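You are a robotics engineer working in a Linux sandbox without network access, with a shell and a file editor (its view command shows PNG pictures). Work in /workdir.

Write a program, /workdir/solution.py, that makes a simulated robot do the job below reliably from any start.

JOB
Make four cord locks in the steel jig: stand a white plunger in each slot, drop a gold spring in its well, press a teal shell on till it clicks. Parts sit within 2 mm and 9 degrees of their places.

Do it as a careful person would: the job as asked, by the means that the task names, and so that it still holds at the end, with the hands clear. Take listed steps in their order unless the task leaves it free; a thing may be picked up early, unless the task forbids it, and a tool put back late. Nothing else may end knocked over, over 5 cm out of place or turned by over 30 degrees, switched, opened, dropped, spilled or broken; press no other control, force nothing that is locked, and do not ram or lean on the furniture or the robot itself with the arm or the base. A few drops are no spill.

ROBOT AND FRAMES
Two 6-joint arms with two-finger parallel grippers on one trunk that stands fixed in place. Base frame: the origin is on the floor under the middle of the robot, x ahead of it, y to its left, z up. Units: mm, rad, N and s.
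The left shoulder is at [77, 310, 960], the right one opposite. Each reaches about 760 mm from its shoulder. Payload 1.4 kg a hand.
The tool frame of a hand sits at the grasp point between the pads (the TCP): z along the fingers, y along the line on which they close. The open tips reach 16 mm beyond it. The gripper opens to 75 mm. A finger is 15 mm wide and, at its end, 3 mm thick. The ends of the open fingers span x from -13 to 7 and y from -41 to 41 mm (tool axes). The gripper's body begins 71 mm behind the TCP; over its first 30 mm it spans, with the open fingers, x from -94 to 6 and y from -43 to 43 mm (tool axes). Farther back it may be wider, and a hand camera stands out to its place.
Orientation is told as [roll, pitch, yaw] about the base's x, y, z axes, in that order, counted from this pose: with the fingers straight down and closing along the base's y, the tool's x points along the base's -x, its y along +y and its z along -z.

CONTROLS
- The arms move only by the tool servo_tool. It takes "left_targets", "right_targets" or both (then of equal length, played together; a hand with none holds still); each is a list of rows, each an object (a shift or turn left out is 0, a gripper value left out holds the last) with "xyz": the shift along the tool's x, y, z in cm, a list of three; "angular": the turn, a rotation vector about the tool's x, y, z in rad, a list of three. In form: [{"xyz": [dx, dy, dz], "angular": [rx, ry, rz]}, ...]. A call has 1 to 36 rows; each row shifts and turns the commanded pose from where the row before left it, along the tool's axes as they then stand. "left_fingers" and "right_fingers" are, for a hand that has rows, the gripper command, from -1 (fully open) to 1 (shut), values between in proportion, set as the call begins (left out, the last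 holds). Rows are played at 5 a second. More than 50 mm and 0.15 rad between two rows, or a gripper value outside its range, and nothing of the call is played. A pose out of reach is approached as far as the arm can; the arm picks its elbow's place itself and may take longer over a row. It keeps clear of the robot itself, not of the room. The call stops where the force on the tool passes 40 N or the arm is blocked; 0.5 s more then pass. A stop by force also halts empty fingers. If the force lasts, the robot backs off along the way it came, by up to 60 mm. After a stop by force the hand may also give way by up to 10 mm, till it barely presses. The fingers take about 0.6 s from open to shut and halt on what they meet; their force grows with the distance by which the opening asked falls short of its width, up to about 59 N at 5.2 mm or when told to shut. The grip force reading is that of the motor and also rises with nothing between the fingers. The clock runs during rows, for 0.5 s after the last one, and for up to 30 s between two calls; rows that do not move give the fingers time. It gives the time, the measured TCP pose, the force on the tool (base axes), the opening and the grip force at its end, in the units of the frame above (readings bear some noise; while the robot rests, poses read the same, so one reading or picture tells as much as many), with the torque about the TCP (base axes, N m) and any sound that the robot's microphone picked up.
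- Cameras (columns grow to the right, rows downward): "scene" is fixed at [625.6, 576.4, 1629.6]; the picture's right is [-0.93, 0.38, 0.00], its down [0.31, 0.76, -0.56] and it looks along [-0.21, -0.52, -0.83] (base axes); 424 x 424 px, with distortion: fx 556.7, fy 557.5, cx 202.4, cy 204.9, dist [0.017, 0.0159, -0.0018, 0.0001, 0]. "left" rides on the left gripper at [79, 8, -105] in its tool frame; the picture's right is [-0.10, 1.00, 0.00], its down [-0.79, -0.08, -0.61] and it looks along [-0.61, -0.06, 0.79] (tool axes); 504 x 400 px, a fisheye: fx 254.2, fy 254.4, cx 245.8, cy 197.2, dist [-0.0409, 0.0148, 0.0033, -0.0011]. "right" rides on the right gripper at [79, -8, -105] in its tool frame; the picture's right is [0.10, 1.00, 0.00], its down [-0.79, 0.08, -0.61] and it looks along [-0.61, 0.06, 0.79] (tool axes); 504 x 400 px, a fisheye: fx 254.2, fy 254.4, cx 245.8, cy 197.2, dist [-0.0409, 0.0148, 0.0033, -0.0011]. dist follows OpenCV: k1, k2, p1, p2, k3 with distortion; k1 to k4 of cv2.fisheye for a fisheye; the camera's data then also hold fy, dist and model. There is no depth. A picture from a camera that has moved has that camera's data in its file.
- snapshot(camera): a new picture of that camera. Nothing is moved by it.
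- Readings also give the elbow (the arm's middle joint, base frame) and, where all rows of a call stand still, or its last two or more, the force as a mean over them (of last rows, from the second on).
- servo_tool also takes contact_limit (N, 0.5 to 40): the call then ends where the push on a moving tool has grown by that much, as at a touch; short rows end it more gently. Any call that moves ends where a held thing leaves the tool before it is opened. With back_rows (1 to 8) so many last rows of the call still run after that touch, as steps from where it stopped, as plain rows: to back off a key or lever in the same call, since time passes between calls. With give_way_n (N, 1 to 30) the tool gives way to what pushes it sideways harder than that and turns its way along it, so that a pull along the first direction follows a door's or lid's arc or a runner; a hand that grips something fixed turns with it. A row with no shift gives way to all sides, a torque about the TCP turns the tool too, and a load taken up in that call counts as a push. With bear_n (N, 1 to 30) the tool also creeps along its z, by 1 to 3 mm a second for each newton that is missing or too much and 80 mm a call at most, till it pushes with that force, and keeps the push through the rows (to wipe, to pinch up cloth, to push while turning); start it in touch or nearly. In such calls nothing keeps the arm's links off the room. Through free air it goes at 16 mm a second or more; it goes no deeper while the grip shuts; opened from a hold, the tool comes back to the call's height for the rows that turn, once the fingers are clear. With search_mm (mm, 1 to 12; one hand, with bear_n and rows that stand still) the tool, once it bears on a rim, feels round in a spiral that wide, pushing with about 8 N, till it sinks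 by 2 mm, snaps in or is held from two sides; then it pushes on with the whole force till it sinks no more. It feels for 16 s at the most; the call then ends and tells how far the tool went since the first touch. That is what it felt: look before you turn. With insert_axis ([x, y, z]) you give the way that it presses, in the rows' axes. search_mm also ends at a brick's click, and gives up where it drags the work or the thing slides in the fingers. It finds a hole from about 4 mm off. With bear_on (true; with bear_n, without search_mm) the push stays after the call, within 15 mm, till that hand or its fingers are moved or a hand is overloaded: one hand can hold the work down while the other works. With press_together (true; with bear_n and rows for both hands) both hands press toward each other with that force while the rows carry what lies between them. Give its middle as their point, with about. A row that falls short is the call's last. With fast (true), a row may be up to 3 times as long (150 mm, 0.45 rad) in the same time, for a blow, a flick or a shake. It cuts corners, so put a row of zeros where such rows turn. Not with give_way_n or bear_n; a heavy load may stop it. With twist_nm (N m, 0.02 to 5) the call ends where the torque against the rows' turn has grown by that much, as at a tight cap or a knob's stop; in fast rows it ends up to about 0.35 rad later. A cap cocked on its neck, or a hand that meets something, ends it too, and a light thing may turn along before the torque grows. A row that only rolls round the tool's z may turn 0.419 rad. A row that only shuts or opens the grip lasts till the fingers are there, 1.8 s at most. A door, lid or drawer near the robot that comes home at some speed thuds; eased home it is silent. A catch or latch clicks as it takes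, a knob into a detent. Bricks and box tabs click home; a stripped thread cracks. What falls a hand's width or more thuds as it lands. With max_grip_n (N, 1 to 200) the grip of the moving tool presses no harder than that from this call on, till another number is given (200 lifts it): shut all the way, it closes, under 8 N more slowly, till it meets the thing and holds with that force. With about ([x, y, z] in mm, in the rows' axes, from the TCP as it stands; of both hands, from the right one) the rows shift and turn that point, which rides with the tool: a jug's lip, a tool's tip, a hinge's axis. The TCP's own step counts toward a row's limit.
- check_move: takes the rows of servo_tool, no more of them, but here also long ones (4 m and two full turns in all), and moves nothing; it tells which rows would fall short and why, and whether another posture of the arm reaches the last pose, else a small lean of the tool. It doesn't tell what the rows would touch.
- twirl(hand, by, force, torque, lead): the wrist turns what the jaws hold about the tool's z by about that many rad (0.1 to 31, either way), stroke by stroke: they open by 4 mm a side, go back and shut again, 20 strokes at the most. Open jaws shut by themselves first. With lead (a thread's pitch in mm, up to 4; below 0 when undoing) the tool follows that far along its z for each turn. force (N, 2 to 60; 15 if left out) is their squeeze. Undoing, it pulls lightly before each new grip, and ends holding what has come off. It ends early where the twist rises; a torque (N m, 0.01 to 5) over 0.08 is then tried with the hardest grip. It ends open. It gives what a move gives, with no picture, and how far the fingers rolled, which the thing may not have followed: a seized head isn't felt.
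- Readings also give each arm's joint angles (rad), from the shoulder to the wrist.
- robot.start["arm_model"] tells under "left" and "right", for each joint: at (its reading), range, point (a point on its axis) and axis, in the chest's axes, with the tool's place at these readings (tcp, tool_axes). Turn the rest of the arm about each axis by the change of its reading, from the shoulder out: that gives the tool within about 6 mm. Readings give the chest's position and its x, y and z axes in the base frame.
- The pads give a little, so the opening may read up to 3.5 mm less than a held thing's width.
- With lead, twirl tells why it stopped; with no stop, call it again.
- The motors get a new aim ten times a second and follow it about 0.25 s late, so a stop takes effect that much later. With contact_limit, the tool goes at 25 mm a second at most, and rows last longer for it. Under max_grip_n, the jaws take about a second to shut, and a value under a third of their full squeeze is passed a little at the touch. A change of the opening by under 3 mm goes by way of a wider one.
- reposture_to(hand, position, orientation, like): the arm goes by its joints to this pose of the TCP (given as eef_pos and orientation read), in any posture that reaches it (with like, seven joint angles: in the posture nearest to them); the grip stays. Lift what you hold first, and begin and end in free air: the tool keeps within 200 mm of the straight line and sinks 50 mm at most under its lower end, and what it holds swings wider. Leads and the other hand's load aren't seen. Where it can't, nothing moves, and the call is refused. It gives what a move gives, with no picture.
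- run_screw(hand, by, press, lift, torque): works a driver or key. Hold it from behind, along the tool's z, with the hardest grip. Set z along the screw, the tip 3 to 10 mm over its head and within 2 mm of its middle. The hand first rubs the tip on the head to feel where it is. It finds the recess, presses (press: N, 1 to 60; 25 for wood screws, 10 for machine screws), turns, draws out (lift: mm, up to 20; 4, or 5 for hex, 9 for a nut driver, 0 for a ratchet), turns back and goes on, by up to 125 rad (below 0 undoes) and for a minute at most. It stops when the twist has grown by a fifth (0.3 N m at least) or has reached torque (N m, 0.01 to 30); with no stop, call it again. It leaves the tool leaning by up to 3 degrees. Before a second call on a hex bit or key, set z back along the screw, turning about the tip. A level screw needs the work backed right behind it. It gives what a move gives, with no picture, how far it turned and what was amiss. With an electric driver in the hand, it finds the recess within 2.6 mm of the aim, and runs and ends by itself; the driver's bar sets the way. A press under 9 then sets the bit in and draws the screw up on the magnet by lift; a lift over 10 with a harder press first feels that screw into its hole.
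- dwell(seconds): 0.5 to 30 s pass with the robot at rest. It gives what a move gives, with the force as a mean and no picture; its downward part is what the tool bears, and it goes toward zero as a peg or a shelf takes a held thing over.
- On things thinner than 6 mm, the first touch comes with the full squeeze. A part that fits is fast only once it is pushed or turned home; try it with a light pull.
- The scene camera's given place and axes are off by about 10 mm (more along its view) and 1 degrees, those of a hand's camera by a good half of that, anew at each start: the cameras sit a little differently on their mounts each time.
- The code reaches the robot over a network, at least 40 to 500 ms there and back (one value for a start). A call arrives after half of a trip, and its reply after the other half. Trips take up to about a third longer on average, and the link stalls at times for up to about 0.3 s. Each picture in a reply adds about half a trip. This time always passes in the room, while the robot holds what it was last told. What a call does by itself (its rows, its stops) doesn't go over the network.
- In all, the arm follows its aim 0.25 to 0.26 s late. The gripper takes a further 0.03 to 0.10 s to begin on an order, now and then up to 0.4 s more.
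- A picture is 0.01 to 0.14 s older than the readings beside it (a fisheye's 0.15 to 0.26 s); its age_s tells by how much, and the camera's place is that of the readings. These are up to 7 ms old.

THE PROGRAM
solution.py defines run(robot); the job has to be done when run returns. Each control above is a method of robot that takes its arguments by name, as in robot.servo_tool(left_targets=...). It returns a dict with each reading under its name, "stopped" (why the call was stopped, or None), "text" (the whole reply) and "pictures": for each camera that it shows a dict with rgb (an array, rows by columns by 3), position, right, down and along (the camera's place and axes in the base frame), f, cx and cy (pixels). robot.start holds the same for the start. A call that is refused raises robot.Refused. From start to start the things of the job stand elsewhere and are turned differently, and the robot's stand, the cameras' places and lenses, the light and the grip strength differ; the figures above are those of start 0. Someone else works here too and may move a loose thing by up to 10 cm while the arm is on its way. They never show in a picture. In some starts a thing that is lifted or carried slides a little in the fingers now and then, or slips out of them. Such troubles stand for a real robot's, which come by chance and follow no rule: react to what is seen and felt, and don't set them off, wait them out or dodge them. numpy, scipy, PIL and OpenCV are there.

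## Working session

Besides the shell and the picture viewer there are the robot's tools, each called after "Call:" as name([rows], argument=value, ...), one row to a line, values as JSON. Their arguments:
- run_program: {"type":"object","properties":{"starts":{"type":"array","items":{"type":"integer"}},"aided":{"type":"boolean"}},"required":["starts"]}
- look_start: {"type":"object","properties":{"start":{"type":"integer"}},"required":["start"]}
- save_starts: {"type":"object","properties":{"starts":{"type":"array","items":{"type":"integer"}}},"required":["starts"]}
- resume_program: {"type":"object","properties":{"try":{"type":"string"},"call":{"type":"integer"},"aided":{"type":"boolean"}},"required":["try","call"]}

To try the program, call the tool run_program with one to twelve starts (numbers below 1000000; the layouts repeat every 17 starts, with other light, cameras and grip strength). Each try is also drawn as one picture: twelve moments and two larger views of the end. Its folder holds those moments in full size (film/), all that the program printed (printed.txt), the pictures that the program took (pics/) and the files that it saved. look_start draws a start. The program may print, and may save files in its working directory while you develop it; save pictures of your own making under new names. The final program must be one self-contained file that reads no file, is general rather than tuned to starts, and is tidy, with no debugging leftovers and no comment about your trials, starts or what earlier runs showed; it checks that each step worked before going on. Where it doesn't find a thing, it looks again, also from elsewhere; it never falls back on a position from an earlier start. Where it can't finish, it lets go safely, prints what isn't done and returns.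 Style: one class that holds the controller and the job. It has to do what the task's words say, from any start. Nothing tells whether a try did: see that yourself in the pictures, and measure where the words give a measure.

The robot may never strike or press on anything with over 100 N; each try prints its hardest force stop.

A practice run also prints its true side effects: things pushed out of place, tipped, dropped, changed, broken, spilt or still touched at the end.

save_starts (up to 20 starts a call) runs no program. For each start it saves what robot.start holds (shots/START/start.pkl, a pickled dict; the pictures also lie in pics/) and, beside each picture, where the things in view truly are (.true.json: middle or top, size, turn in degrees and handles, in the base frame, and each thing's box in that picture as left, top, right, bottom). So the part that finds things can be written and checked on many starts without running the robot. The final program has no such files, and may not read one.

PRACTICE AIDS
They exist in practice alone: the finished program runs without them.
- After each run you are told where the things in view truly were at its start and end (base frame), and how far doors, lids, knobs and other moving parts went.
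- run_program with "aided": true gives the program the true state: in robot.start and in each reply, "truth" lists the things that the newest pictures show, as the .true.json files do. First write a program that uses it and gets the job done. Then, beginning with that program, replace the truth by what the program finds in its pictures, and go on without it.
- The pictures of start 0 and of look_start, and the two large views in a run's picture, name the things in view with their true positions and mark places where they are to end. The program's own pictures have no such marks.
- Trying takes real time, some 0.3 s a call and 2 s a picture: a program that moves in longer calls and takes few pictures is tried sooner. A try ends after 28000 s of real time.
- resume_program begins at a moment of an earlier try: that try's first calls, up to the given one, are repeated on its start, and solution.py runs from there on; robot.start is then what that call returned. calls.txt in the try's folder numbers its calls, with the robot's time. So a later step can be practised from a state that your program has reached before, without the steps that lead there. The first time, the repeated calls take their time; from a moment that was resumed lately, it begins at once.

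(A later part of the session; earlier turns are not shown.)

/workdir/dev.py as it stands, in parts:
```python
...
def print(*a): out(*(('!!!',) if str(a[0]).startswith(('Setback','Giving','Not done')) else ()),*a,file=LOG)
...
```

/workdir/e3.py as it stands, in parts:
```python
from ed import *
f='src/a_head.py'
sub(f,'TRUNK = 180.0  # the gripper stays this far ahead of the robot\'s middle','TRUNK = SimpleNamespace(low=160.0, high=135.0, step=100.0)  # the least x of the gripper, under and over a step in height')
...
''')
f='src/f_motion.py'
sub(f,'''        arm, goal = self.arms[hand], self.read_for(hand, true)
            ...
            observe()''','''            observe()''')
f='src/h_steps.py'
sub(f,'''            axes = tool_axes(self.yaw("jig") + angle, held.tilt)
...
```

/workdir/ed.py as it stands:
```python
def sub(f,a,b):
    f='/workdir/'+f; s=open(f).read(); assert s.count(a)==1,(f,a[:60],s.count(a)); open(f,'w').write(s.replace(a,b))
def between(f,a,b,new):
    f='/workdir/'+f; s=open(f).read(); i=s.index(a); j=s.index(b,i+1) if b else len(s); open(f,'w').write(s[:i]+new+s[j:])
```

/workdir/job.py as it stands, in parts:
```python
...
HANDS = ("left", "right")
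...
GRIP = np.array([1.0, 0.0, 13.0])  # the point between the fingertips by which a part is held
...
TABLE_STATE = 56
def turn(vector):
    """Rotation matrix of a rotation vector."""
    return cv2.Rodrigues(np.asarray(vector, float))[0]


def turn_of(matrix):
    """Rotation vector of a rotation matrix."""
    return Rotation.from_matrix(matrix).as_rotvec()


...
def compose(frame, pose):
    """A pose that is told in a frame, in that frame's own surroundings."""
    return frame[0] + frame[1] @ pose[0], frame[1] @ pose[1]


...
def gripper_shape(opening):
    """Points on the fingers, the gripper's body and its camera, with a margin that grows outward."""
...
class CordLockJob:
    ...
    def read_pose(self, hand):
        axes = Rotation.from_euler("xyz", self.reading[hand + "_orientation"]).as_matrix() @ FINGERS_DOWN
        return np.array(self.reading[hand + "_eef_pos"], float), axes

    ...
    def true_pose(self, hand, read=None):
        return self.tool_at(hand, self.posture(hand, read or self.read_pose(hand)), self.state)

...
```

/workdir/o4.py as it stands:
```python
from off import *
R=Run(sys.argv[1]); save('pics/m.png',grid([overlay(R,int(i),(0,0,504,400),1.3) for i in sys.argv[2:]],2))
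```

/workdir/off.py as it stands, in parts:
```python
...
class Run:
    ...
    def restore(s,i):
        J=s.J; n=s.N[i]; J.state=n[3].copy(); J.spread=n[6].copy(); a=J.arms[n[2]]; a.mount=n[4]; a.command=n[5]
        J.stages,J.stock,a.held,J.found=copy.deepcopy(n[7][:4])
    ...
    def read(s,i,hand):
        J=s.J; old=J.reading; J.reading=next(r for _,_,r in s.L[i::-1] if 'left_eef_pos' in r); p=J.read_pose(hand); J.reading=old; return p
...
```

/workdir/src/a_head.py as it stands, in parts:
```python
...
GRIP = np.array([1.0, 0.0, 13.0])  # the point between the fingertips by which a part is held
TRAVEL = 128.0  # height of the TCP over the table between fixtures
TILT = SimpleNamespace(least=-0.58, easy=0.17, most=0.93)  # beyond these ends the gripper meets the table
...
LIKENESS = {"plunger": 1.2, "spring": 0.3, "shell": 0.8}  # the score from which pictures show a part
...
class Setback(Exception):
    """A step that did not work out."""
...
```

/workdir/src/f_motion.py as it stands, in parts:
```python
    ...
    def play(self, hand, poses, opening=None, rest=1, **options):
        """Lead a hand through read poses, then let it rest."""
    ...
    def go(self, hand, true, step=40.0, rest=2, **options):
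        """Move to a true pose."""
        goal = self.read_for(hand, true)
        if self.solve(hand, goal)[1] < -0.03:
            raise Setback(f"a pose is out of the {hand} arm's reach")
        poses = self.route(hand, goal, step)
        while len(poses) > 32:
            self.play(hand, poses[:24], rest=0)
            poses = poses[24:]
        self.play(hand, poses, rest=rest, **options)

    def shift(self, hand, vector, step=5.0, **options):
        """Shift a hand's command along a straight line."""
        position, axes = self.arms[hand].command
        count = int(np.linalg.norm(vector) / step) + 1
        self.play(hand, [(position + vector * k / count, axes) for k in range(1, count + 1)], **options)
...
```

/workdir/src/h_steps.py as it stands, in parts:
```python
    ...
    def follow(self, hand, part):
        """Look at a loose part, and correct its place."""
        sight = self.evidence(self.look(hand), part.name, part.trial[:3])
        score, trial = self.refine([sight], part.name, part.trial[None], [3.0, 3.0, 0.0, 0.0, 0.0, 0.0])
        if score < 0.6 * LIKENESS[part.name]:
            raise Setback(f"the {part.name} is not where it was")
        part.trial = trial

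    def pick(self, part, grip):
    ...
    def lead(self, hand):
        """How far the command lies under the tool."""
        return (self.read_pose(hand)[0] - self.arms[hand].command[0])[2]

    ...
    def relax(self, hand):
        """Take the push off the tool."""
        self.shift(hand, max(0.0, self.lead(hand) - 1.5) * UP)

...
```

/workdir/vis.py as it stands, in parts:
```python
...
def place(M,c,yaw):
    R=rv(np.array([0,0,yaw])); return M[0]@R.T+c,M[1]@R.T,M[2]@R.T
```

```bash
cd /workdir && cat > s27.py <<'E'
from off import *
def trace(R,a,b):
    J=R.J; cmd={}
    for i in range(1,b+1):
        name,k,r=R.L[i]
        if name=='snapshot':
            if i in R.N:
                cmd[R.N[i][2]]=R.N[i][5]
                if i>=a-6: R.restore(i)
            continue
        h='left' if 'left_targets' in k else 'right'
        if h not in cmd: continue
        for row in k[h+'_targets']: cmd[h]=compose(cmd[h],(np.array(row['xyz'])*10,turn(row.get('angular',[0,0,0]))))
        if i>=a:
            J.reading=r; p=J.read_pose(h); T=J.true_pose(h); op=r[h+'_opening']
            low=(T[0]+gripper_shape(op)@T[1].T); q=low[np.argmin(low[:,2])]
            print(i,h[0],'read-cmd',p[0]-cmd[h][0],'turn',np.degrees(turn_of(p[1]@cmd[h][1].T)),'F',r[h+'_contact_force'],'grip pt',T[0]+T[1]@GRIP,'lowest',round(q[2]-J.state[TABLE_STATE],1),'op',op)
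if __name__=='__main__': trace(Run(sys.argv[1]),int(sys.argv[2]),int(sys.argv[3]))
E
python3 s27.py 022_start95 1022 1036; python3 s27.py 022_start95 1057 1070;  python3 s27.py 022_start95 261 273; python3 o4.py 022_start95 1029 1035 268 273
```

```text
1022 l read-cmd [-5.23 -0.92  7.24] turn [ 0.93 -0.45  0.19] F [0.9, -0.8, 0.8] grip pt [355.44 123.28 868.12] lowest 118.1 op 15.0
1024 l read-cmd [-5.55  0.49  9.05] turn [ 0.64 -0.38  0.05] F [-1.1, 0.1, 1.9] grip pt [354.81 124.84 787.32] lowest 37.8 op 15.0
1026 l read-cmd [-5.29  0.31  8.4 ] turn [ 0.7  -0.39  0.28] F [0.0, 0.5, 0.8] grip pt [360.26 123.75 763.53] lowest 13.4 op 15.0
1027 l read-cmd [-5.38  0.27  8.71] turn [ 0.68 -0.42  0.28] F [-0.7, 0.2, 0.6] grip pt [360.07 123.75 761.35] lowest 11.2 op 15.0
1028 l read-cmd [-5.32  0.44  8.26] turn [ 0.68 -0.36  0.3 ] F [-1.1, -0.2, 1.1] grip pt [360.15 123.94 758.39] lowest 8.2 op 15.0
1030 l read-cmd [-5.82 -0.11  7.4 ] turn [ 0.75 -0.38  0.23] F [-0.6, 0.6, 1.3] grip pt [359.63 123.38 755.69] lowest 5.4 op 15.0
1031 l read-cmd [-5.42  0.37  7.67] turn [ 0.59 -0.2   0.31] F [-1.7, -0.4, 1.1] grip pt [360.38 124.14 753.23] lowest 3.0 op 15.0
1032 l read-cmd [-5.02  0.37  6.  ] turn [ 0.61 -0.31  0.32] F [0.3, 0.1, -1.6] grip pt [360.79 124.16 757.65] lowest 7.4 op 15.0
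1033 l read-cmd [-4.92  0.47  6.7 ] turn [ 0.61 -0.31  0.32] F [0.1, 0.7, -1.6] grip pt [360.88 124.26 758.35] lowest 8.1 op 6.2
1034 l read-cmd [-4.92  0.37  6.7 ] turn [ 0.61 -0.31  0.32] F [0.4, -1.2, -0.3] grip pt [360.89 124.16 758.34] lowest 8.1 op 0.0
1036 l read-cmd [-4.92  0.37  6.8 ] turn [ 0.61 -0.31  0.32] F [0.4, 0.0, 0.0] grip pt [360.96 123.66 757.86] lowest 7.7 op 10.0
1057 l read-cmd [-4.87 -1.07  7.81] turn [ 0.73 -0.12  0.23] F [-1.7, -0.4, -0.6] grip pt [356.12 122.64 868.99] lowest 118.8 op 8.0
1059 l read-cmd [-3.9  -0.31  8.96] turn [ 0.69 -0.04  0.23] F [-0.3, 0.4, 0.5] grip pt [357.16 124.37 787.42] lowest 37.5 op 8.0
1061 l read-cmd [-4.96 -0.41  6.79] turn [0.85 0.07 0.35] F [-2.8, -0.6, 1.0] grip pt [359.18 125.14 762.35] lowest 12.4 op 8.0
1062 l read-cmd [-5.61 -0.09  6.71] turn [0.71 0.06 0.07] F [-1.1, -0.8, 1.1] grip pt [359.49 125.42 759.56] lowest 9.7 op 8.0
1063 l read-cmd [-4.43 -0.34  7.21] turn [ 0.7  -0.19  0.04] F [0.3, -0.9, 0.2] grip pt [361.48 124.96 758.97] lowest 9.0 op 8.0
1065 l read-cmd [-4.23 -0.8   7.7 ] turn [ 0.64 -0.21 -0.05] F [-2.5, -0.3, 1.1] grip pt [360.83 124.67 757.66] lowest 7.8 op 8.0
1066 l read-cmd [-4.1  -1.21  8.57] turn [ 0.63 -0.26  0.  ] F [-0.4, -0.4, -0.3] grip pt [360.62 124.62 755.76] lowest 5.9 op 8.0
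1067 l read-cmd [-3.94 -0.88  8.85] turn [ 0.45 -0.29  0.12] F [0.0, -0.5, 0.7] grip pt [360.61 125.27 753.49] lowest 3.6 op 8.0
1068 l read-cmd [-4.04 -0.28  6.1 ] turn [ 0.41 -0.38  0.19] F [1.8, 0.3, -0.8] grip pt [360.51 125.82 758.05] lowest 8.2 op 8.0
1069 l read-cmd [-4.04 -0.28  6.1 ] turn [ 0.41 -0.38  0.19] F [2.1, -0.2, -1.4] grip pt [360.51 125.82 758.05] lowest 8.2 op 8.0
1070 l read-cmd [-3.84  0.22  7.3 ] turn [ 0.41 -0.38  0.24] F [1.6, -0.6, -1.9] grip pt [360.69 126.29 759.25] lowest 9.4 op 0.0
261 l read-cmd [ 1.4   0.4  -0.03] turn [ 0.31 -0.46  0.59] F [-0.9, 1.5, 0.0] grip pt [322.93  -4.86 855.92] lowest 111.1 op 14.7
263 l read-cmd [0.3  0.02 1.05] turn [ 0.26 -0.12  0.53] F [-0.6, -0.5, 1.7] grip pt [321.6   -5.05 783.42] lowest 38.6 op 14.7
265 l read-cmd [1.51 0.1  0.33] turn [ 0.28 -0.19  0.17] F [-0.5, 0.5, 1.3] grip pt [320.81  -5.57 764.65] lowest 19.7 op 14.7
266 l read-cmd [ 2.27 -0.39  0.13] turn [ 0.35 -0.48  0.19] F [-0.4, 0.0, 0.4] grip pt [320.64  -6.13 761.85] lowest 17.0 op 14.7
267 l read-cmd [ 2.28 -0.73  0.12] turn [ 0.26 -0.47  0.18] F [-2.0, 2.7, 0.7] grip pt [319.76  -6.13 759.29] lowest 14.4 op 14.7
269 l read-cmd [ 2.26 -0.72 -0.09] turn [ 0.37 -0.57  0.12] F [-1.2, -0.2, 1.2] grip pt [319.74  -5.68 756.17] lowest 11.1 op 14.7
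270 l read-cmd [ 2.54 -0.58  0.5 ] turn [ 0.34 -0.64  0.19] F [0.9, -0.4, 1.0] grip pt [319.82  -5.58 754.86] lowest 9.8 op 14.7
271 l read-cmd [ 1.54 -1.08  0.1 ] turn [ 0.14 -0.17 -0.1 ] F [-0.8, 1.5, 0.5] grip pt [318.67  -6.16 754.45] lowest 9.4 op 7.4
272 l read-cmd [ 1.84 -1.18 -0.  ] turn [ 0.14 -0.17 -0.1 ] F [0.0, -0.8, 0.1] grip pt [318.96  -6.26 754.34] lowest 9.3 op 0.0
```

View /workdir/pics/m.png

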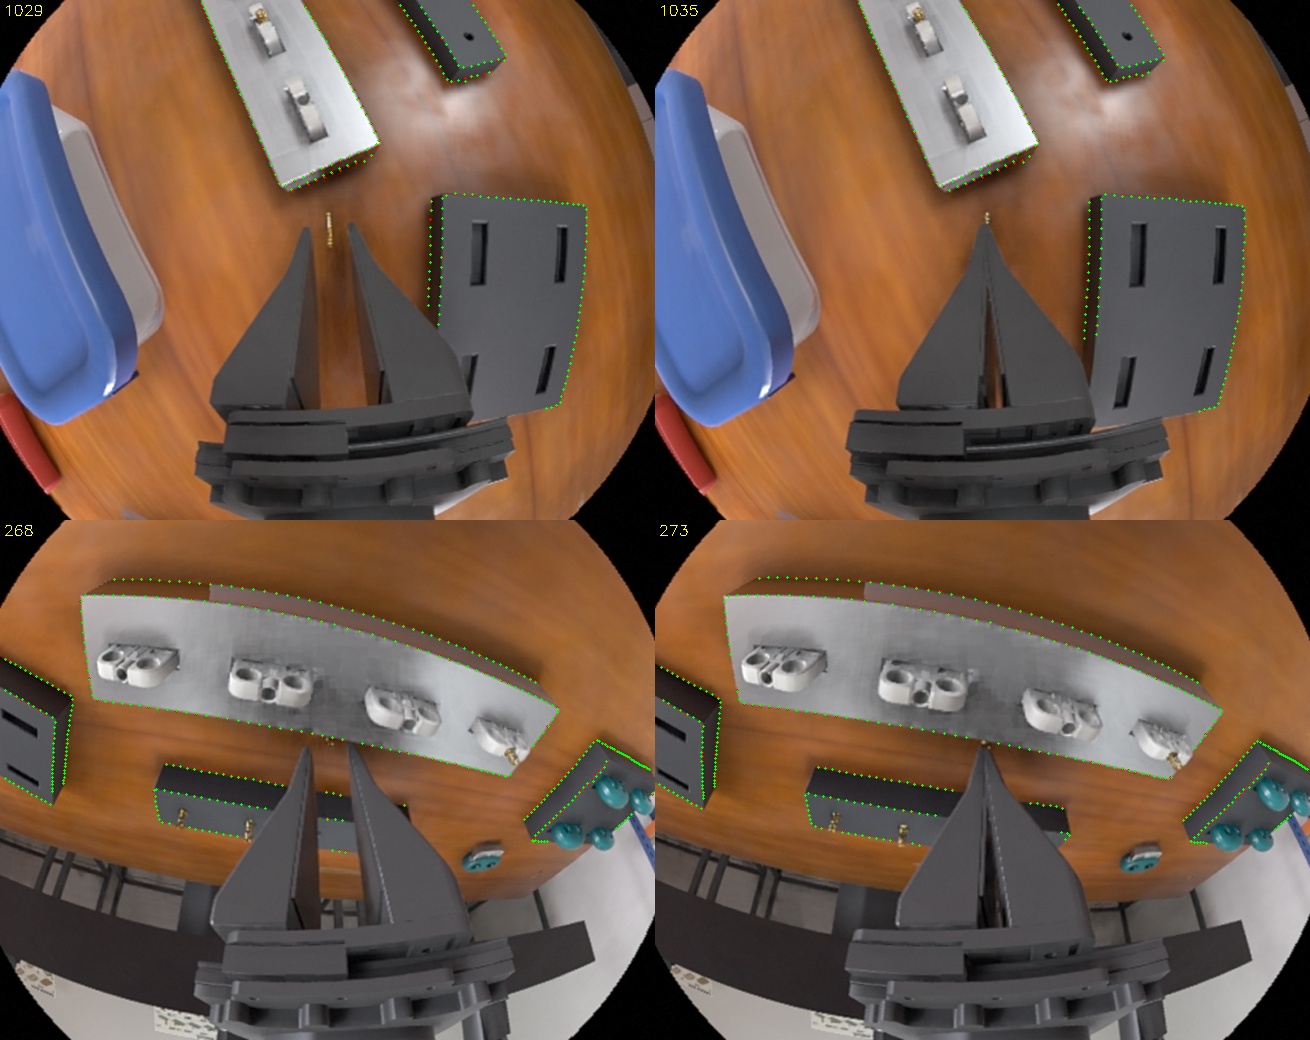

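```bash
cd /workdir && cat > s28.py <<'E'
from off import *
def offsets(R):
    J=R.J; out=[]
    for i in R.order:
        n=R.N[i]; h=n[2]; p=R.read(i,h); r=next(r for _,_,r in R.L[i::-1] if 'left_eef_pos' in r)
        if abs(r[h+'_contact_force'][2])<2.5: out.append((i,h,p[0]-n[5][0]))
    return out
if __name__=='__main__':
  for d in sorted(sum([glob.glob(f'runs/{a}*') for a in sys.argv[1:]],[])):
    R=Run(d[5:]); O=offsets(R); s=d[5:]
    for h in HANDS:
        o=[(i,e) for i,hh,e in O if hh==h]; z=np.array([e[2] for _,e in o])
        m=ndimage.median_filter(z,5,mode='nearest'); s+=f'  {h[0]} z[{m.min():.1f},{m.max():.1f}]'
        last=m[0]
        for (i,e),v in zip(o,m):
            if abs(v-last)>2.5: s+=f' {i}:{v:.1f}'; last=v
    print(s)
E
python3 s28.py 021 022
```

```text
021_start70  l z[-1.1,2.9] 79:2.1  r z[-0.9,60.6] 12:0.8
021_start73  l z[-4.0,1.6] 259:-2.8 307:0.1 364:-3.0  r z[-5.5,64.0] 11:0.6 455:-2.2 524:-4.8
021_start74  l z[-14.6,0.9] 2474:-3.7 2490:-14.0  r z[-2.1,65.8] 12:0.3 255:3.0 313:-0.6 324:2.1 442:-1.1 525:1.7 1421:-1.8 1504:1.2 1970:3.7 2063:7.3 2285:10.0 2291:7.0 2297:10.2 2304:7.0 2310:9.9 2317:6.8 2323:9.9 2329:6.8 2335:9.7 2344:6.7 2350:9.6 2371:6.7 2377:9.6 2650:6.8 2656:10.1 2664:6.3 2670:10.1 2678:6.9 2684:9.7 2691:6.9 2697:9.7 2706:6.9 2712:9.5 2733:6.5 2739:9.5 2750:6.1 2756:9.1 2765:6.1 3073:8.9 3198:6.4 3204:9.6 3210:6.4 3216:9.6 3222:6.9 3228:9.6 3234:6.9 3240:9.8 3247:6.9 3253:9.8 3260:6.2 3267:9.8 3274:6.2 3281:8.8 3287:6.2 3293:8.8 3301:5.9 3308:8.8
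021_start75  l z[-3.5,1.5] 329:-3.5  r z[-2.6,90.3] 12:0.4 508:-2.6
021_start76  l z[-3.4,1.5] 332:-3.4  r z[-0.7,82.6] 12:0.7
021_start77  l z[-3.3,0.9] 218:-3.3  r z[-4.2,60.9] 12:0.0 513:-4.2
021_start79  l z[-3.4,1.5] 270:-3.4  r z[-1.9,60.5] 12:-0.3
021_start80  l z[-3.3,1.0] 108:-1.6  r z[-2.7,116.6] 12:-0.5 487:2.1 516:-2.7
021_start81  l z[-3.6,0.9] 446:-2.0  r z[-0.2,101.8] 12:0.1
021_start84  l z[-1.1,2.3] 56:1.8 297:-0.8  r z[-1.1,60.6] 12:0.0 353:2.7 361:-0.2 404:2.8
022_start100  l z[-1.1,3.2] 314:2.1  r z[-0.6,60.9] 12:0.7
022_start85  l z[-0.8,3.9] 974:3.8  r z[-6.0,65.9] 12:0.8 799:-2.0 1127:-5.2 1339:-2.6 1681:-0.1
022_start86  l z[-2.5,2.0]  r z[-1.5,60.9] 12:1.5 635:-1.5
022_start87  l z[-1.0,1.9]  r z[-2.5,113.5] 12:-0.6 366:2.1 723:-2.5
022_start88  l z[-1.8,1.5]  r z[-3.3,60.8] 12:-0.4 807:-3.3
022_start89  l z[-1.4,1.3]  r z[-2.5,65.8] 12:1.2 472:-2.5 621:0.3 1097:3.0
022_start90  l z[-1.4,3.3] 360:2.2 576:-0.5 581:2.3 802:-0.2 991:2.5 1155:-1.4  r z[-6.9,104.4] 12:-1.7 231:1.1 257:-1.7 271:1.0 1340:-1.9 1508:-4.9
022_start91  l z[-2.3,1.8]  r z[-3.6,117.9] 12:0.4 675:-2.5 701:0.2 877:-3.6
022_start95  l z[-0.3,10.5] 363:9.7 911:6.7  r z[-4.3,60.6] 12:0.2 1388:-2.4
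022_start99  l z[-1.1,2.3]  r z[-2.2,125.3] 12:0.9 1247:-2.2
```

```bash
cd /workdir && python3 s27.py 022_start95 341 372 | cut -c1-150; python3 - <<'E'
from off import *
R=Run('022_start95')
for i in range(341,372):
    n,k,r=R.L[i]
    if n!='snapshot' and (len(r['text'])>0): 
        t=[l for l in r['text'].split('\n') if not l.startswith(('left_','right_','chest','time_s'))]
        print(i,len(k.get('left_targets',[])),t)
E
```

```text
341 l read-cmd [ 1.85 -0.68 -2.51] turn [-0.05  0.06 -0.17] F [0.1, -0.3, -0.2] grip pt [272.42  91.28 852.4 ] lowest 105.3 op 70.1
342 l read-cmd [ 2.56 -0.97 -0.99] turn [-0.    0.01  0.12] F [-0.6, -0.3, -1.1] grip pt [274.91  90.36 857.05] lowest 109.9 op 70.1
343 l read-cmd [ 0.58  0.63 -1.21] turn [0.28 0.39 0.41] F [0.0, -0.5, -1.0] grip pt [281.86 106.73 857.21] lowest 109.6 op 14.9
345 l read-cmd [ 2.02 -0.75  0.74] turn [0.14 0.02 0.43] F [0.0, -0.2, 1.6] grip pt [283.21 105.37 785.24] lowest 37.5 op 14.9
347 l read-cmd [ 1.07 -0.94  0.34] turn [0.29 0.02 0.26] F [0.4, 0.2, 1.5] grip pt [281.49 106.25 767.21] lowest 19.3 op 14.9
348 l read-cmd [ 0.67 -0.83 -0.5 ] turn [0.33 0.29 0.24] F [-0.7, 0.4, 0.7] grip pt [281.72 106.49 763.98] lowest 16.1 op 14.9
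349 l read-cmd [ 1.77 -0.96 -0.26] turn [-0.07  0.08  0.31] F [0.2, 0.1, 1.6] grip pt [283.32 106.2  761.57] lowest 13.7 op 14.9
351 l read-cmd [ 1.82 -1.14  0.14] turn [-0.02 -0.21  0.15] F [-1.1, 0.6, 1.5] grip pt [282.8  106.15 759.22] lowest 11.3 op 14.9
352 l read-cmd [ 2.03 -0.76  1.28] turn [-0.04 -0.29  0.16] F [-0.8, 0.1, 2.2] grip pt [282.66 106.64 757.84] lowest 9.9 op 14.9
353 l read-cmd [ 2.12 -0.5   2.62] turn [ 0.05 -0.35  0.19] F [-0.1, -0.5, 1.8] grip pt [282.57 106.64 757.84] lowest 9.9 op 14.9
354 l read-cmd [ 2.23 -0.23  3.85] turn [ 0.24 -0.38  0.25] F [-0.8, -0.4, 0.5] grip pt [282.57 106.68 757.78] lowest 9.9 op 14.9
355 l read-cmd [2.35 0.15 5.12] turn [ 0.33 -0.43  0.28] F [-0.5, -0.3, 1.1] grip pt [282.57 106.77 757.79] lowest 9.9 op 14.9
356 l read-cmd [2.36 0.51 6.38] turn [ 0.43 -0.47  0.31] F [-0.2, 0.9, 0.2] grip pt [282.47 106.78 757.79] lowest 9.9 op 14.9
357 l read-cmd [1.9  0.67 7.23] turn [ 0.52 -0.38  0.22] F [-1.1, 0.6, 0.7] grip pt [281.97 106.57 757.41] lowest 9.5 op 14.9
358 l read-cmd [1.56 0.87 8.11] turn [ 0.56 -0.3   0.22] F [-0.9, 1.0, 0.7] grip pt [281.97 106.57 757.41] lowest 9.5 op 14.9
359 l read-cmd [1.32 0.97 8.98] turn [ 0.6  -0.21  0.21] F [-0.8, 2.0, 0.6] grip pt [282.07 106.47 757.4 ] lowest 9.5 op 14.9
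360 l read-cmd [1.06 1.09 9.87] turn [ 0.63 -0.15  0.2 ] F [-1.8, 1.0, 0.8] grip pt [282.07 106.47 757.4 ] lowest 9.5 op 14.9
361 l read-cmd [ 1.06  1.09 10.07] turn [ 0.64 -0.26  0.31] F [0.3, -0.5, 0.9] grip pt [282.12 106.49 757.59] lowest 9.7 op 5.7
362 l read-cmd [ 1.16  1.09 10.07] turn [ 0.64 -0.26  0.31] F [0.3, -0.2, 0.1] grip pt [282.21 106.49 757.59] lowest 9.7 op 2.4
364 l read-cmd [1.76 0.59 9.67] turn [ 0.63 -0.15  0.2 ] F [0.6, 0.1, -1.3] grip pt [283.01 106.26 771.98] lowest 24.1 op 2.4
366 l read-cmd [ 1.36 -0.11  9.97] turn [ 0.68 -0.14  0.16] F [0.7, -0.3, -2.3] grip pt [282.79 105.7  796.98] lowest 49.0 op 2.4
367 l read-cmd [ 1.21 -0.28  8.64] turn [ 0.35  0.22 -0.11] F [-0.7, 0.4, -1.3] grip pt [283.98 105.46 867.34] lowest 119.4 op 2.4
368 l read-cmd [ 1.53  1.05 10.75] turn [ 0.62 -0.28  0.59] F [-0.8, 1.4, -0.2] grip pt [354.91  26.64 869.48] lowest 121.5 op 2.4
370 l read-cmd [ 2.43  0.65 10.52] turn [ 0.75 -0.23  0.61] F [-0.7, -0.4, 0.5] grip pt [355.83  26.28 822.36] lowest 74.4 op 2.4
372 l read-cmd [ 3.13  1.19 10.69] turn [ 0.84 -0.25  0.33] F [0.5, 0.8, 2.0] grip pt [354.07  26.32 803.08] lowest 55.1 op 2.4
341 2 ["left joints allow a turn about the tool's z of: [3.84, -0.349]"]
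342 1 ["left joints allow a turn about the tool's z of: [3.84, -0.349]"]
343 11 ["left joints allow a turn about the tool's z of: [3.142, -1.222]"]
345 7 ["left joints allow a turn about the tool's z of: [3.142, -1.222]"]
347 4 ["left joints allow a turn about the tool's z of: [3.142, -1.222]"]
348 1 ["left joints allow a turn about the tool's z of: [3.142, -1.222]"]
349 1 ["left joints allow a turn about the tool's z of: [3.142, -1.222]"]
351 1 ["left joints allow a turn about the tool's z of: [0.0, -1.222]"]
352 1 ["left joints allow a turn about the tool's z of: [0.0, -1.222]"]
353 1 ["left joints allow a turn about the tool's z of: [0.0, -1.222]"]
354 1 ["left joints allow a turn about the tool's z of: [0.0, -1.222]"]
355 1 ["left joints allow a turn about the tool's z of: [0.0, -1.222]"]
356 1 ["left joints allow a turn about the tool's z of: [0.0, -1.222]"]
357 1 ["left joints allow a turn about the tool's z of: [0.0, -1.222]"]
358 1 ["left joints allow a turn about the tool's z of: [0.0, -1.222]"]
359 1 ["left joints allow a turn about the tool's z of: [0.0, -1.222]"]
360 1 ["left joints allow a turn about the tool's z of: [0.0, -1.222]"]
361 1 ["left joints allow a turn about the tool's z of: [0.0, -1.222]"]
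362 3 ["left joints allow a turn about the tool's z of: [0.0, -1.222]"]
364 5 ["left joints allow a turn about the tool's z of: [3.142, -1.222]"]
366 2 ["left joints allow a turn about the tool's z of: [3.142, -1.222]"]
367 5 ["left joints allow a turn about the tool's z of: [3.142, -1.222]"]
368 12 ["left joints allow a turn about the tool's z of: [2.094, -2.094]"]
370 6 ["left joints allow a turn about the tool's z of: [2.094, -2.094]"]
```

```bash
cd /workdir && cat > s29.py <<'E'
from off import *
allv=[]
for d in sorted(sum([glob.glob(f'runs/{a}*') for a in sys.argv[1:]],[])):
    R=Run(d[5:]); V=[]
    for i in R.order:
        n=R.N[i]; h=n[2]; nm,k,r=R.L[i-1]
        if i<30 or nm=='snapshot' or h+'_targets' not in k: continue
        rows=k[h+'_targets']
        if len(rows)<5 or any(rows[-2]['xyz']) or not any(rows[-3]['xyz']): continue
        p=R.read(i,h); V.append(np.r_[p[0]-n[5][0],np.degrees(np.linalg.norm(turn_of(p[1]@n[5][1].T))),r[h+'_contact_force'][2],np.sign(-sum(x['xyz'][2] for x in rows))])
    V=np.array(V); allv.append(V); dn=V[V[:,5]<0]
    print(d[5:],len(V),'down z',np.percentile(dn[:,2],[0,10,50,90,100]).round(1),'xy max',np.abs(V[:,:2]).max().round(1),'turn',np.percentile(V[:,3],[50,90,100]).round(1),'F',np.percentile(dn[:,4],[0,50,100]))
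E
python3 s29.py 021 022
```

```text
021_start70 45 down z [-0.3  0.7  2.3  3.6  4.2] xy max 3.7 turn [0.4 0.6 0.9] F [-1.1   0.55  1.9 ]
021_start73 45 down z [-3.7 -2.2  0.4  2.2  2.6] xy max 3.0 turn [0.4 0.6 0.7] F [-1.5  0.5  1.7]
021_start74 254 down z [-15.6  -1.2   1.3   8.2  10.9] xy max 11.1 turn [0.5 0.7 0.8] F [-1.5  0.2  2.1]
021_start75 45 down z [-0.7 -0.3  0.7  1.8  2.6] xy max 2.2 turn [0.4 0.6 0.7] F [-1.   0.6  1.9]
021_start76 44 down z [-0.1  0.2  1.7  3.   3.8] xy max 2.2 turn [0.4 0.6 0.8] F [-1.1  0.4  1.7]
021_start77 46 down z [-1.  -0.3  0.6  2.2  3.2] xy max 4.4 turn [0.4 0.6 0.7] F [-1.1   0.55  2.  ]
021_start79 46 down z [-1.6 -0.8  1.3  2.6  3.5] xy max 2.6 turn [0.3 0.6 0.9] F [-0.9  0.3  2.1]
021_start80 46 down z [-1.5 -1.2  0.2  2.2  2.7] xy max 4.7 turn [0.5 0.8 1. ] F [-1.3   0.45  1.5 ]
021_start81 38 down z [-1.9 -1.1  0.   0.8  1.4] xy max 2.2 turn [0.4 0.7 0.8] F [-1.1  0.7  2.3]
021_start84 45 down z [-0.3  0.6  2.2  4.5  5.5] xy max 3.4 turn [0.4 0.6 0.8] F [-1.4   0.35  1.4 ]
022_start100 65 down z [-1.1  0.6  2.1  3.1  4. ] xy max 2.8 turn [0.5 0.6 0.9] F [-2.    0.45  2.  ]
022_start85 148 down z [-4.5 -2.7  0.5  3.1  4.7] xy max 5.8 turn [0.5 0.7 0.9] F [-1.   0.3  2.2]
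022_start86 66 down z [-1.   0.4  1.4  2.5  3.5] xy max 3.3 turn [0.4 0.6 0.7] F [-1.4  0.3  1.9]
022_start87 79 down z [-1.4 -0.1  1.1  2.4  2.8] xy max 3.8 turn [0.4 0.6 0.8] F [-1.5  0.4  1.9]
022_start88 86 down z [-1.8 -0.7  0.4  1.7  2.9] xy max 4.4 turn [0.5 0.7 0.8] F [-1.1  0.3  1.9]
022_start89 143 down z [-2.4 -0.9  0.5  2.9  3.9] xy max 3.7 turn [0.5 0.7 1.1] F [-1.   0.3  1.7]
022_start90 119 down z [-3.7 -1.6  1.3  3.2  4. ] xy max 6.2 turn [0.5 0.7 0.9] F [-1.2  0.2  1.7]
022_start91 93 down z [-3.2 -1.1  0.9  2.   3.4] xy max 3.4 turn [0.4 0.6 0.9] F [-1.6  0.3  2.3]
022_start95 124 down z [-1.8 -0.2  6.1  9.9 11.7] xy max 6.6 turn [0.6 1.  1.2] F [-1.9  0.4  2.3]
022_start99 159 down z [-2.1 -0.8  1.   2.5  3.4] xy max 5.1 turn [0.5 0.7 1. ] F [-1.   0.3  2. ]
```

```bash
cd /workdir && cat > s30.py <<'E'
from off import *
V=[]
for d in sorted(sum([glob.glob(f'runs/{a}*') for a in sys.argv[1:]],[])):
    if '74' in d or '95' in d: continue
    R=Run(d[5:])
    for a,b in zip(R.order,R.order[1:]):
        n,m=R.N[a],R.N[b]; h=n[2]
        if a<30 or m[2]!=h or b-a not in (3,4,5): continue
        k=R.L[a-1][1]
        if h+'_targets' not in k: continue
        rows=k[h+'_targets']
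        if len(rows)<5 or any(rows[-2]['xyz']) or not any(rows[-3]['xyz']): continue
        if len(R.L[b-1][1].get(h+'_targets',[]))!=1 or not any(R.L[b-1][1][h+'_targets'][0]['xyz']): continue
        V.append([(R.read(a,h)[0]-n[5][0])[2],(R.read(b,h)[0]-m[5][0])[2],R.L[b-1][2][h+'_contact_force'][2]])
V=np.array(V); print(len(V)); P=[1,10,50,90,99]
print('L0',np.percentile(V[:,0],P),'L1',np.percentile(V[:,1],P),'L1-L0',np.percentile(V[:,1]-V[:,0],P),'F',np.percentile(V[:,2],P))
E
python3 s30.py 021 022
```

```text
421
L0 [-2.09 -0.28  1.45  3.12  4.34] L1 [-3.1  -0.92  1.06  2.58  3.94] L1-L0 [-3.71 -1.74 -0.52  0.78  1.74] F [-0.9  -0.1   0.8   1.6   2.08]
```

```bash
cd /workdir && python3 - <<'E'
from ed import *
sub('src/f_motion.py',"""        self.play(hand, poses, rest=rest, **options)

    def shift""","""        self.play(hand, poses, rest=rest, **options)
        if rest:  # the robot tacitly cuts a command short that would bring the arm too near to itself
            arm, position = self.arms[hand], self.read_pose(hand)[0]
            arm.command = position + np.clip(arm.command[0] - position, [-3.0, -3.0, -LAG], [3.0, 3.0, -LAG]), arm.command[1]

    def shift""")
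sub('src/a_head.py',"TRAVEL = 128.0","LAG = 1.5  # how far over its command the tool comes to rest in free air\nTRAVEL = 128.0")
sub('src/h_steps.py',"max(0.0, self.lead(hand) - 1.5)","max(0.0, self.lead(hand) - LAG)")
sub('src/h_steps.py','''        """Look at a loose part, and correct its place."""''','''        """Look at a loose part, and correct its place if it shows clearly."""''')
sub('src/h_steps.py','''        if score < 0.6 * LIKENESS[part.name]:
            raise Setback(f"the {part.name} is not where it was")
        part.trial = trial
''','''        if score > 0.8 * LIKENESS[part.name]:
            part.trial = trial
''')
E
awk '/look 36[0-9] /,/does not go in/' runs/022_start95/dev.txt | grep -v '^    ' | cut -c1-200 | head -14;  awk '/look 36[0-9] /,/does not go in/' runs/022_start95/dev.txt | sed -n 1,32p | grep '^    '
```

```text
  look 363 l None plu:0.97/1.1 spr:0.94/1.4 jig:0.86/1.1 0.1s 
  look 365 l None plu:0.98/1.0 spr:0.99/1.1 jig:0.91/1.2 0.1s 
  look 369 l jig jig:0.97/1.7 spr:0.93/1.9 she:0.97/0.7 0.1s foot [-23.6    2.25  92.56] ERR spring [ 1.94  1.11 -0.84] true [365.0, 14.0, 862.0] -99.0 0
  look 371 l jig jig:0.96/1.3 spr:0.96/1.5 she:0.98/1.4 0.1s foot [-23.39   2.71  44.14] ERR spring [ 1.73  0.58 -0.26] true [366.0, 14.0, 813.0] -99.0 0
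  look 376 l jig jig:0.93/1.0 spr:0.97/0.9 she:0.97/1.2 0.1s foot [-23.7    0.1   18.35] ERR spring [ 1.82  1.16 -1.06] true [363.0, 14.0, 788.0] -100.0 0
  look 380 l jig jig:0.94/2.0 spr:0.97/0.4 she:0.98/1.2 0.1s foot [-23.42   0.17  11.69] ERR spring [ 1.31  0.32 -0.71] true [364.0, 14.0, 781.0] -100.0 0
  look 382 l jig jig:0.94/1.3 spr:0.96/0.5 she:0.98/1.5 0.1s foot [-24.15  -0.59  34.1 ] ERR spring [ 1.69  0.27 -0.3 ] true [363.0, 15.0, 803.0] -100.0 0
  look 388 l jig jig:0.95/2.1 spr:0.97/0.8 she:0.97/1.2 0.1s foot [-23.14   0.77  19.58] ERR spring [ 1.89  0.47 -0.82] true [364.0, 14.0, 789.0] -100.0 0
  look 393 l jig jig:0.94/0.8 spr:0.97/0.5 she:0.98/1.1 0.1s foot [-22.89   0.93  10.5 ] ERR spring [ 1.49  1.13 -0.9 ] true [364.0, 13.0, 780.0] -100.0 0
  look 395 l jig jig:0.95/1.2 spr:0.96/0.3 she:0.98/1.4 0.1s foot [-22.59   1.24  32.95] ERR spring [ 1.94  1.11 -0.45] true [364.0, 13.0, 802.0] -100.0 0
  look 401 l jig jig:0.94/1.5 spr:0.97/0.9 she:0.98/1.2 0.1s foot [-22.1    1.28  19.08] ERR spring [ 2.35  0.81 -1.32] true [364.0, 13.0, 789.0] -100.0 0
  look 406 l jig jig:0.92/2.4 spr:0.97/0.4 she:0.98/1.1 0.1s foot [-22.74   1.81  10.84] ERR spring [ 1.56  0.96 -0.56] true [365.0, 13.0, 780.0] -100.0 0
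  look 408 l jig jig:0.95/1.5 spr:0.96/0.6 she:0.98/1.4 0.1s foot [-21.91   1.54  32.58] ERR spring [ 1.94  0.15 -0.82] true [365.0, 13.0, 802.0] -100.0 0
  look 415 l jig jig:0.94/1.2 spr:0.97/0.5 she:0.98/1.2 0.1s foot [-23.21   0.16  18.77] ERR spring [ 2.15  0.84 -0.63] true [363.0, 14.0, 788.0] -100.0 0
    364 l t 654.7 [292.1, 75.8, 790.2] F [0.6, 0.1, -1.3] op 2.4 53.9  
    366 l t 656.9 [291.7, 75.1, 815.5] F [0.7, -0.3, -2.3] op 2.4 53.9  
    367 l t 658.9 [292.4, 75.3, 886.1] F [-0.7, 0.4, -1.3] op 2.4 54.2  
    368 l t 662.3 [359.2, -4.2, 890.7] F [-0.8, 1.4, -0.2] op 2.4 54.3  
    370 l t 665.3 [360.2, -4.5, 842.1] F [-0.7, -0.4, 0.5] op 2.4 54.5  
    372 l t 668.0 [358.5, -4.1, 822.8] F [0.5, 0.8, 2.0] op 2.4 54.4  
    373 l t 669.1 [358.0, -4.6, 819.9] F [-2.2, 1.0, 0.9] op 2.4 53.9  
    374 l t 670.3 [358.5, -4.8, 818.3] F [-0.1, 0.5, 0.5] op 2.4 53.7  
    375 l t 671.6 [358.0, -4.1, 816.3] F [0.1, 0.0, 0.7] op 2.4 54.2  
    377 l t 673.5 [357.1, -4.5, 813.5] F [0.2, -0.4, 1.8] op 2.4 54.2  
    378 l t 674.6 [357.3, -4.5, 811.7] F [-0.3, -0.2, 1.5] op 2.4 54.2  
    379 l t 677.5 [357.5, -5.0, 809.7] F [-0.3, 0.1, 0.3] op 2.4 54.5  
    381 l t 680.7 [357.2, -4.1, 832.9] F [0.0, -0.5, -0.3] op 2.4 54.2  
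    383 l t 683.0 [356.3, -5.1, 828.2] F [-0.4, -0.3, 1.7] op 2.4 54.1  
    384 l t 684.1 [357.0, -4.7, 826.3] F [1.1, -0.2, 1.5] op 2.4 54.0  
    385 l t 685.3 [357.6, -5.9, 823.4] F [0.1, 0.0, 1.4] op 2.4 54.3  
    386 l t 686.4 [357.9, -5.5, 820.3] F [0.4, 0.3, -0.1] op 2.4 53.8  
    387 l t 687.6 [357.7, -5.4, 817.5] F [-0.8, 1.1, 1.3] op 2.4 54.3  
    389 l t 689.5 [356.8, -5.4, 815.0] F [-0.2, 0.3, 1.5] op 2.4 53.6  
    390 l t 690.7 [357.1, -5.2, 812.5] F [-0.8, 0.6, 1.1] op 2.4 54.0  
    391 l t 692.1 [357.5, -5.2, 810.9] F [-0.5, 0.8, 1.2] op 2.4 54.2  
    392 l t 694.9 [358.2, -5.6, 808.7] F [-1.4, 1.3, 0.8] op 2.4 54.0  
    394 l t 698.1 [358.8, -5.4, 831.9] F [0.1, -0.5, -1.4] op 2.4 53.9  
```

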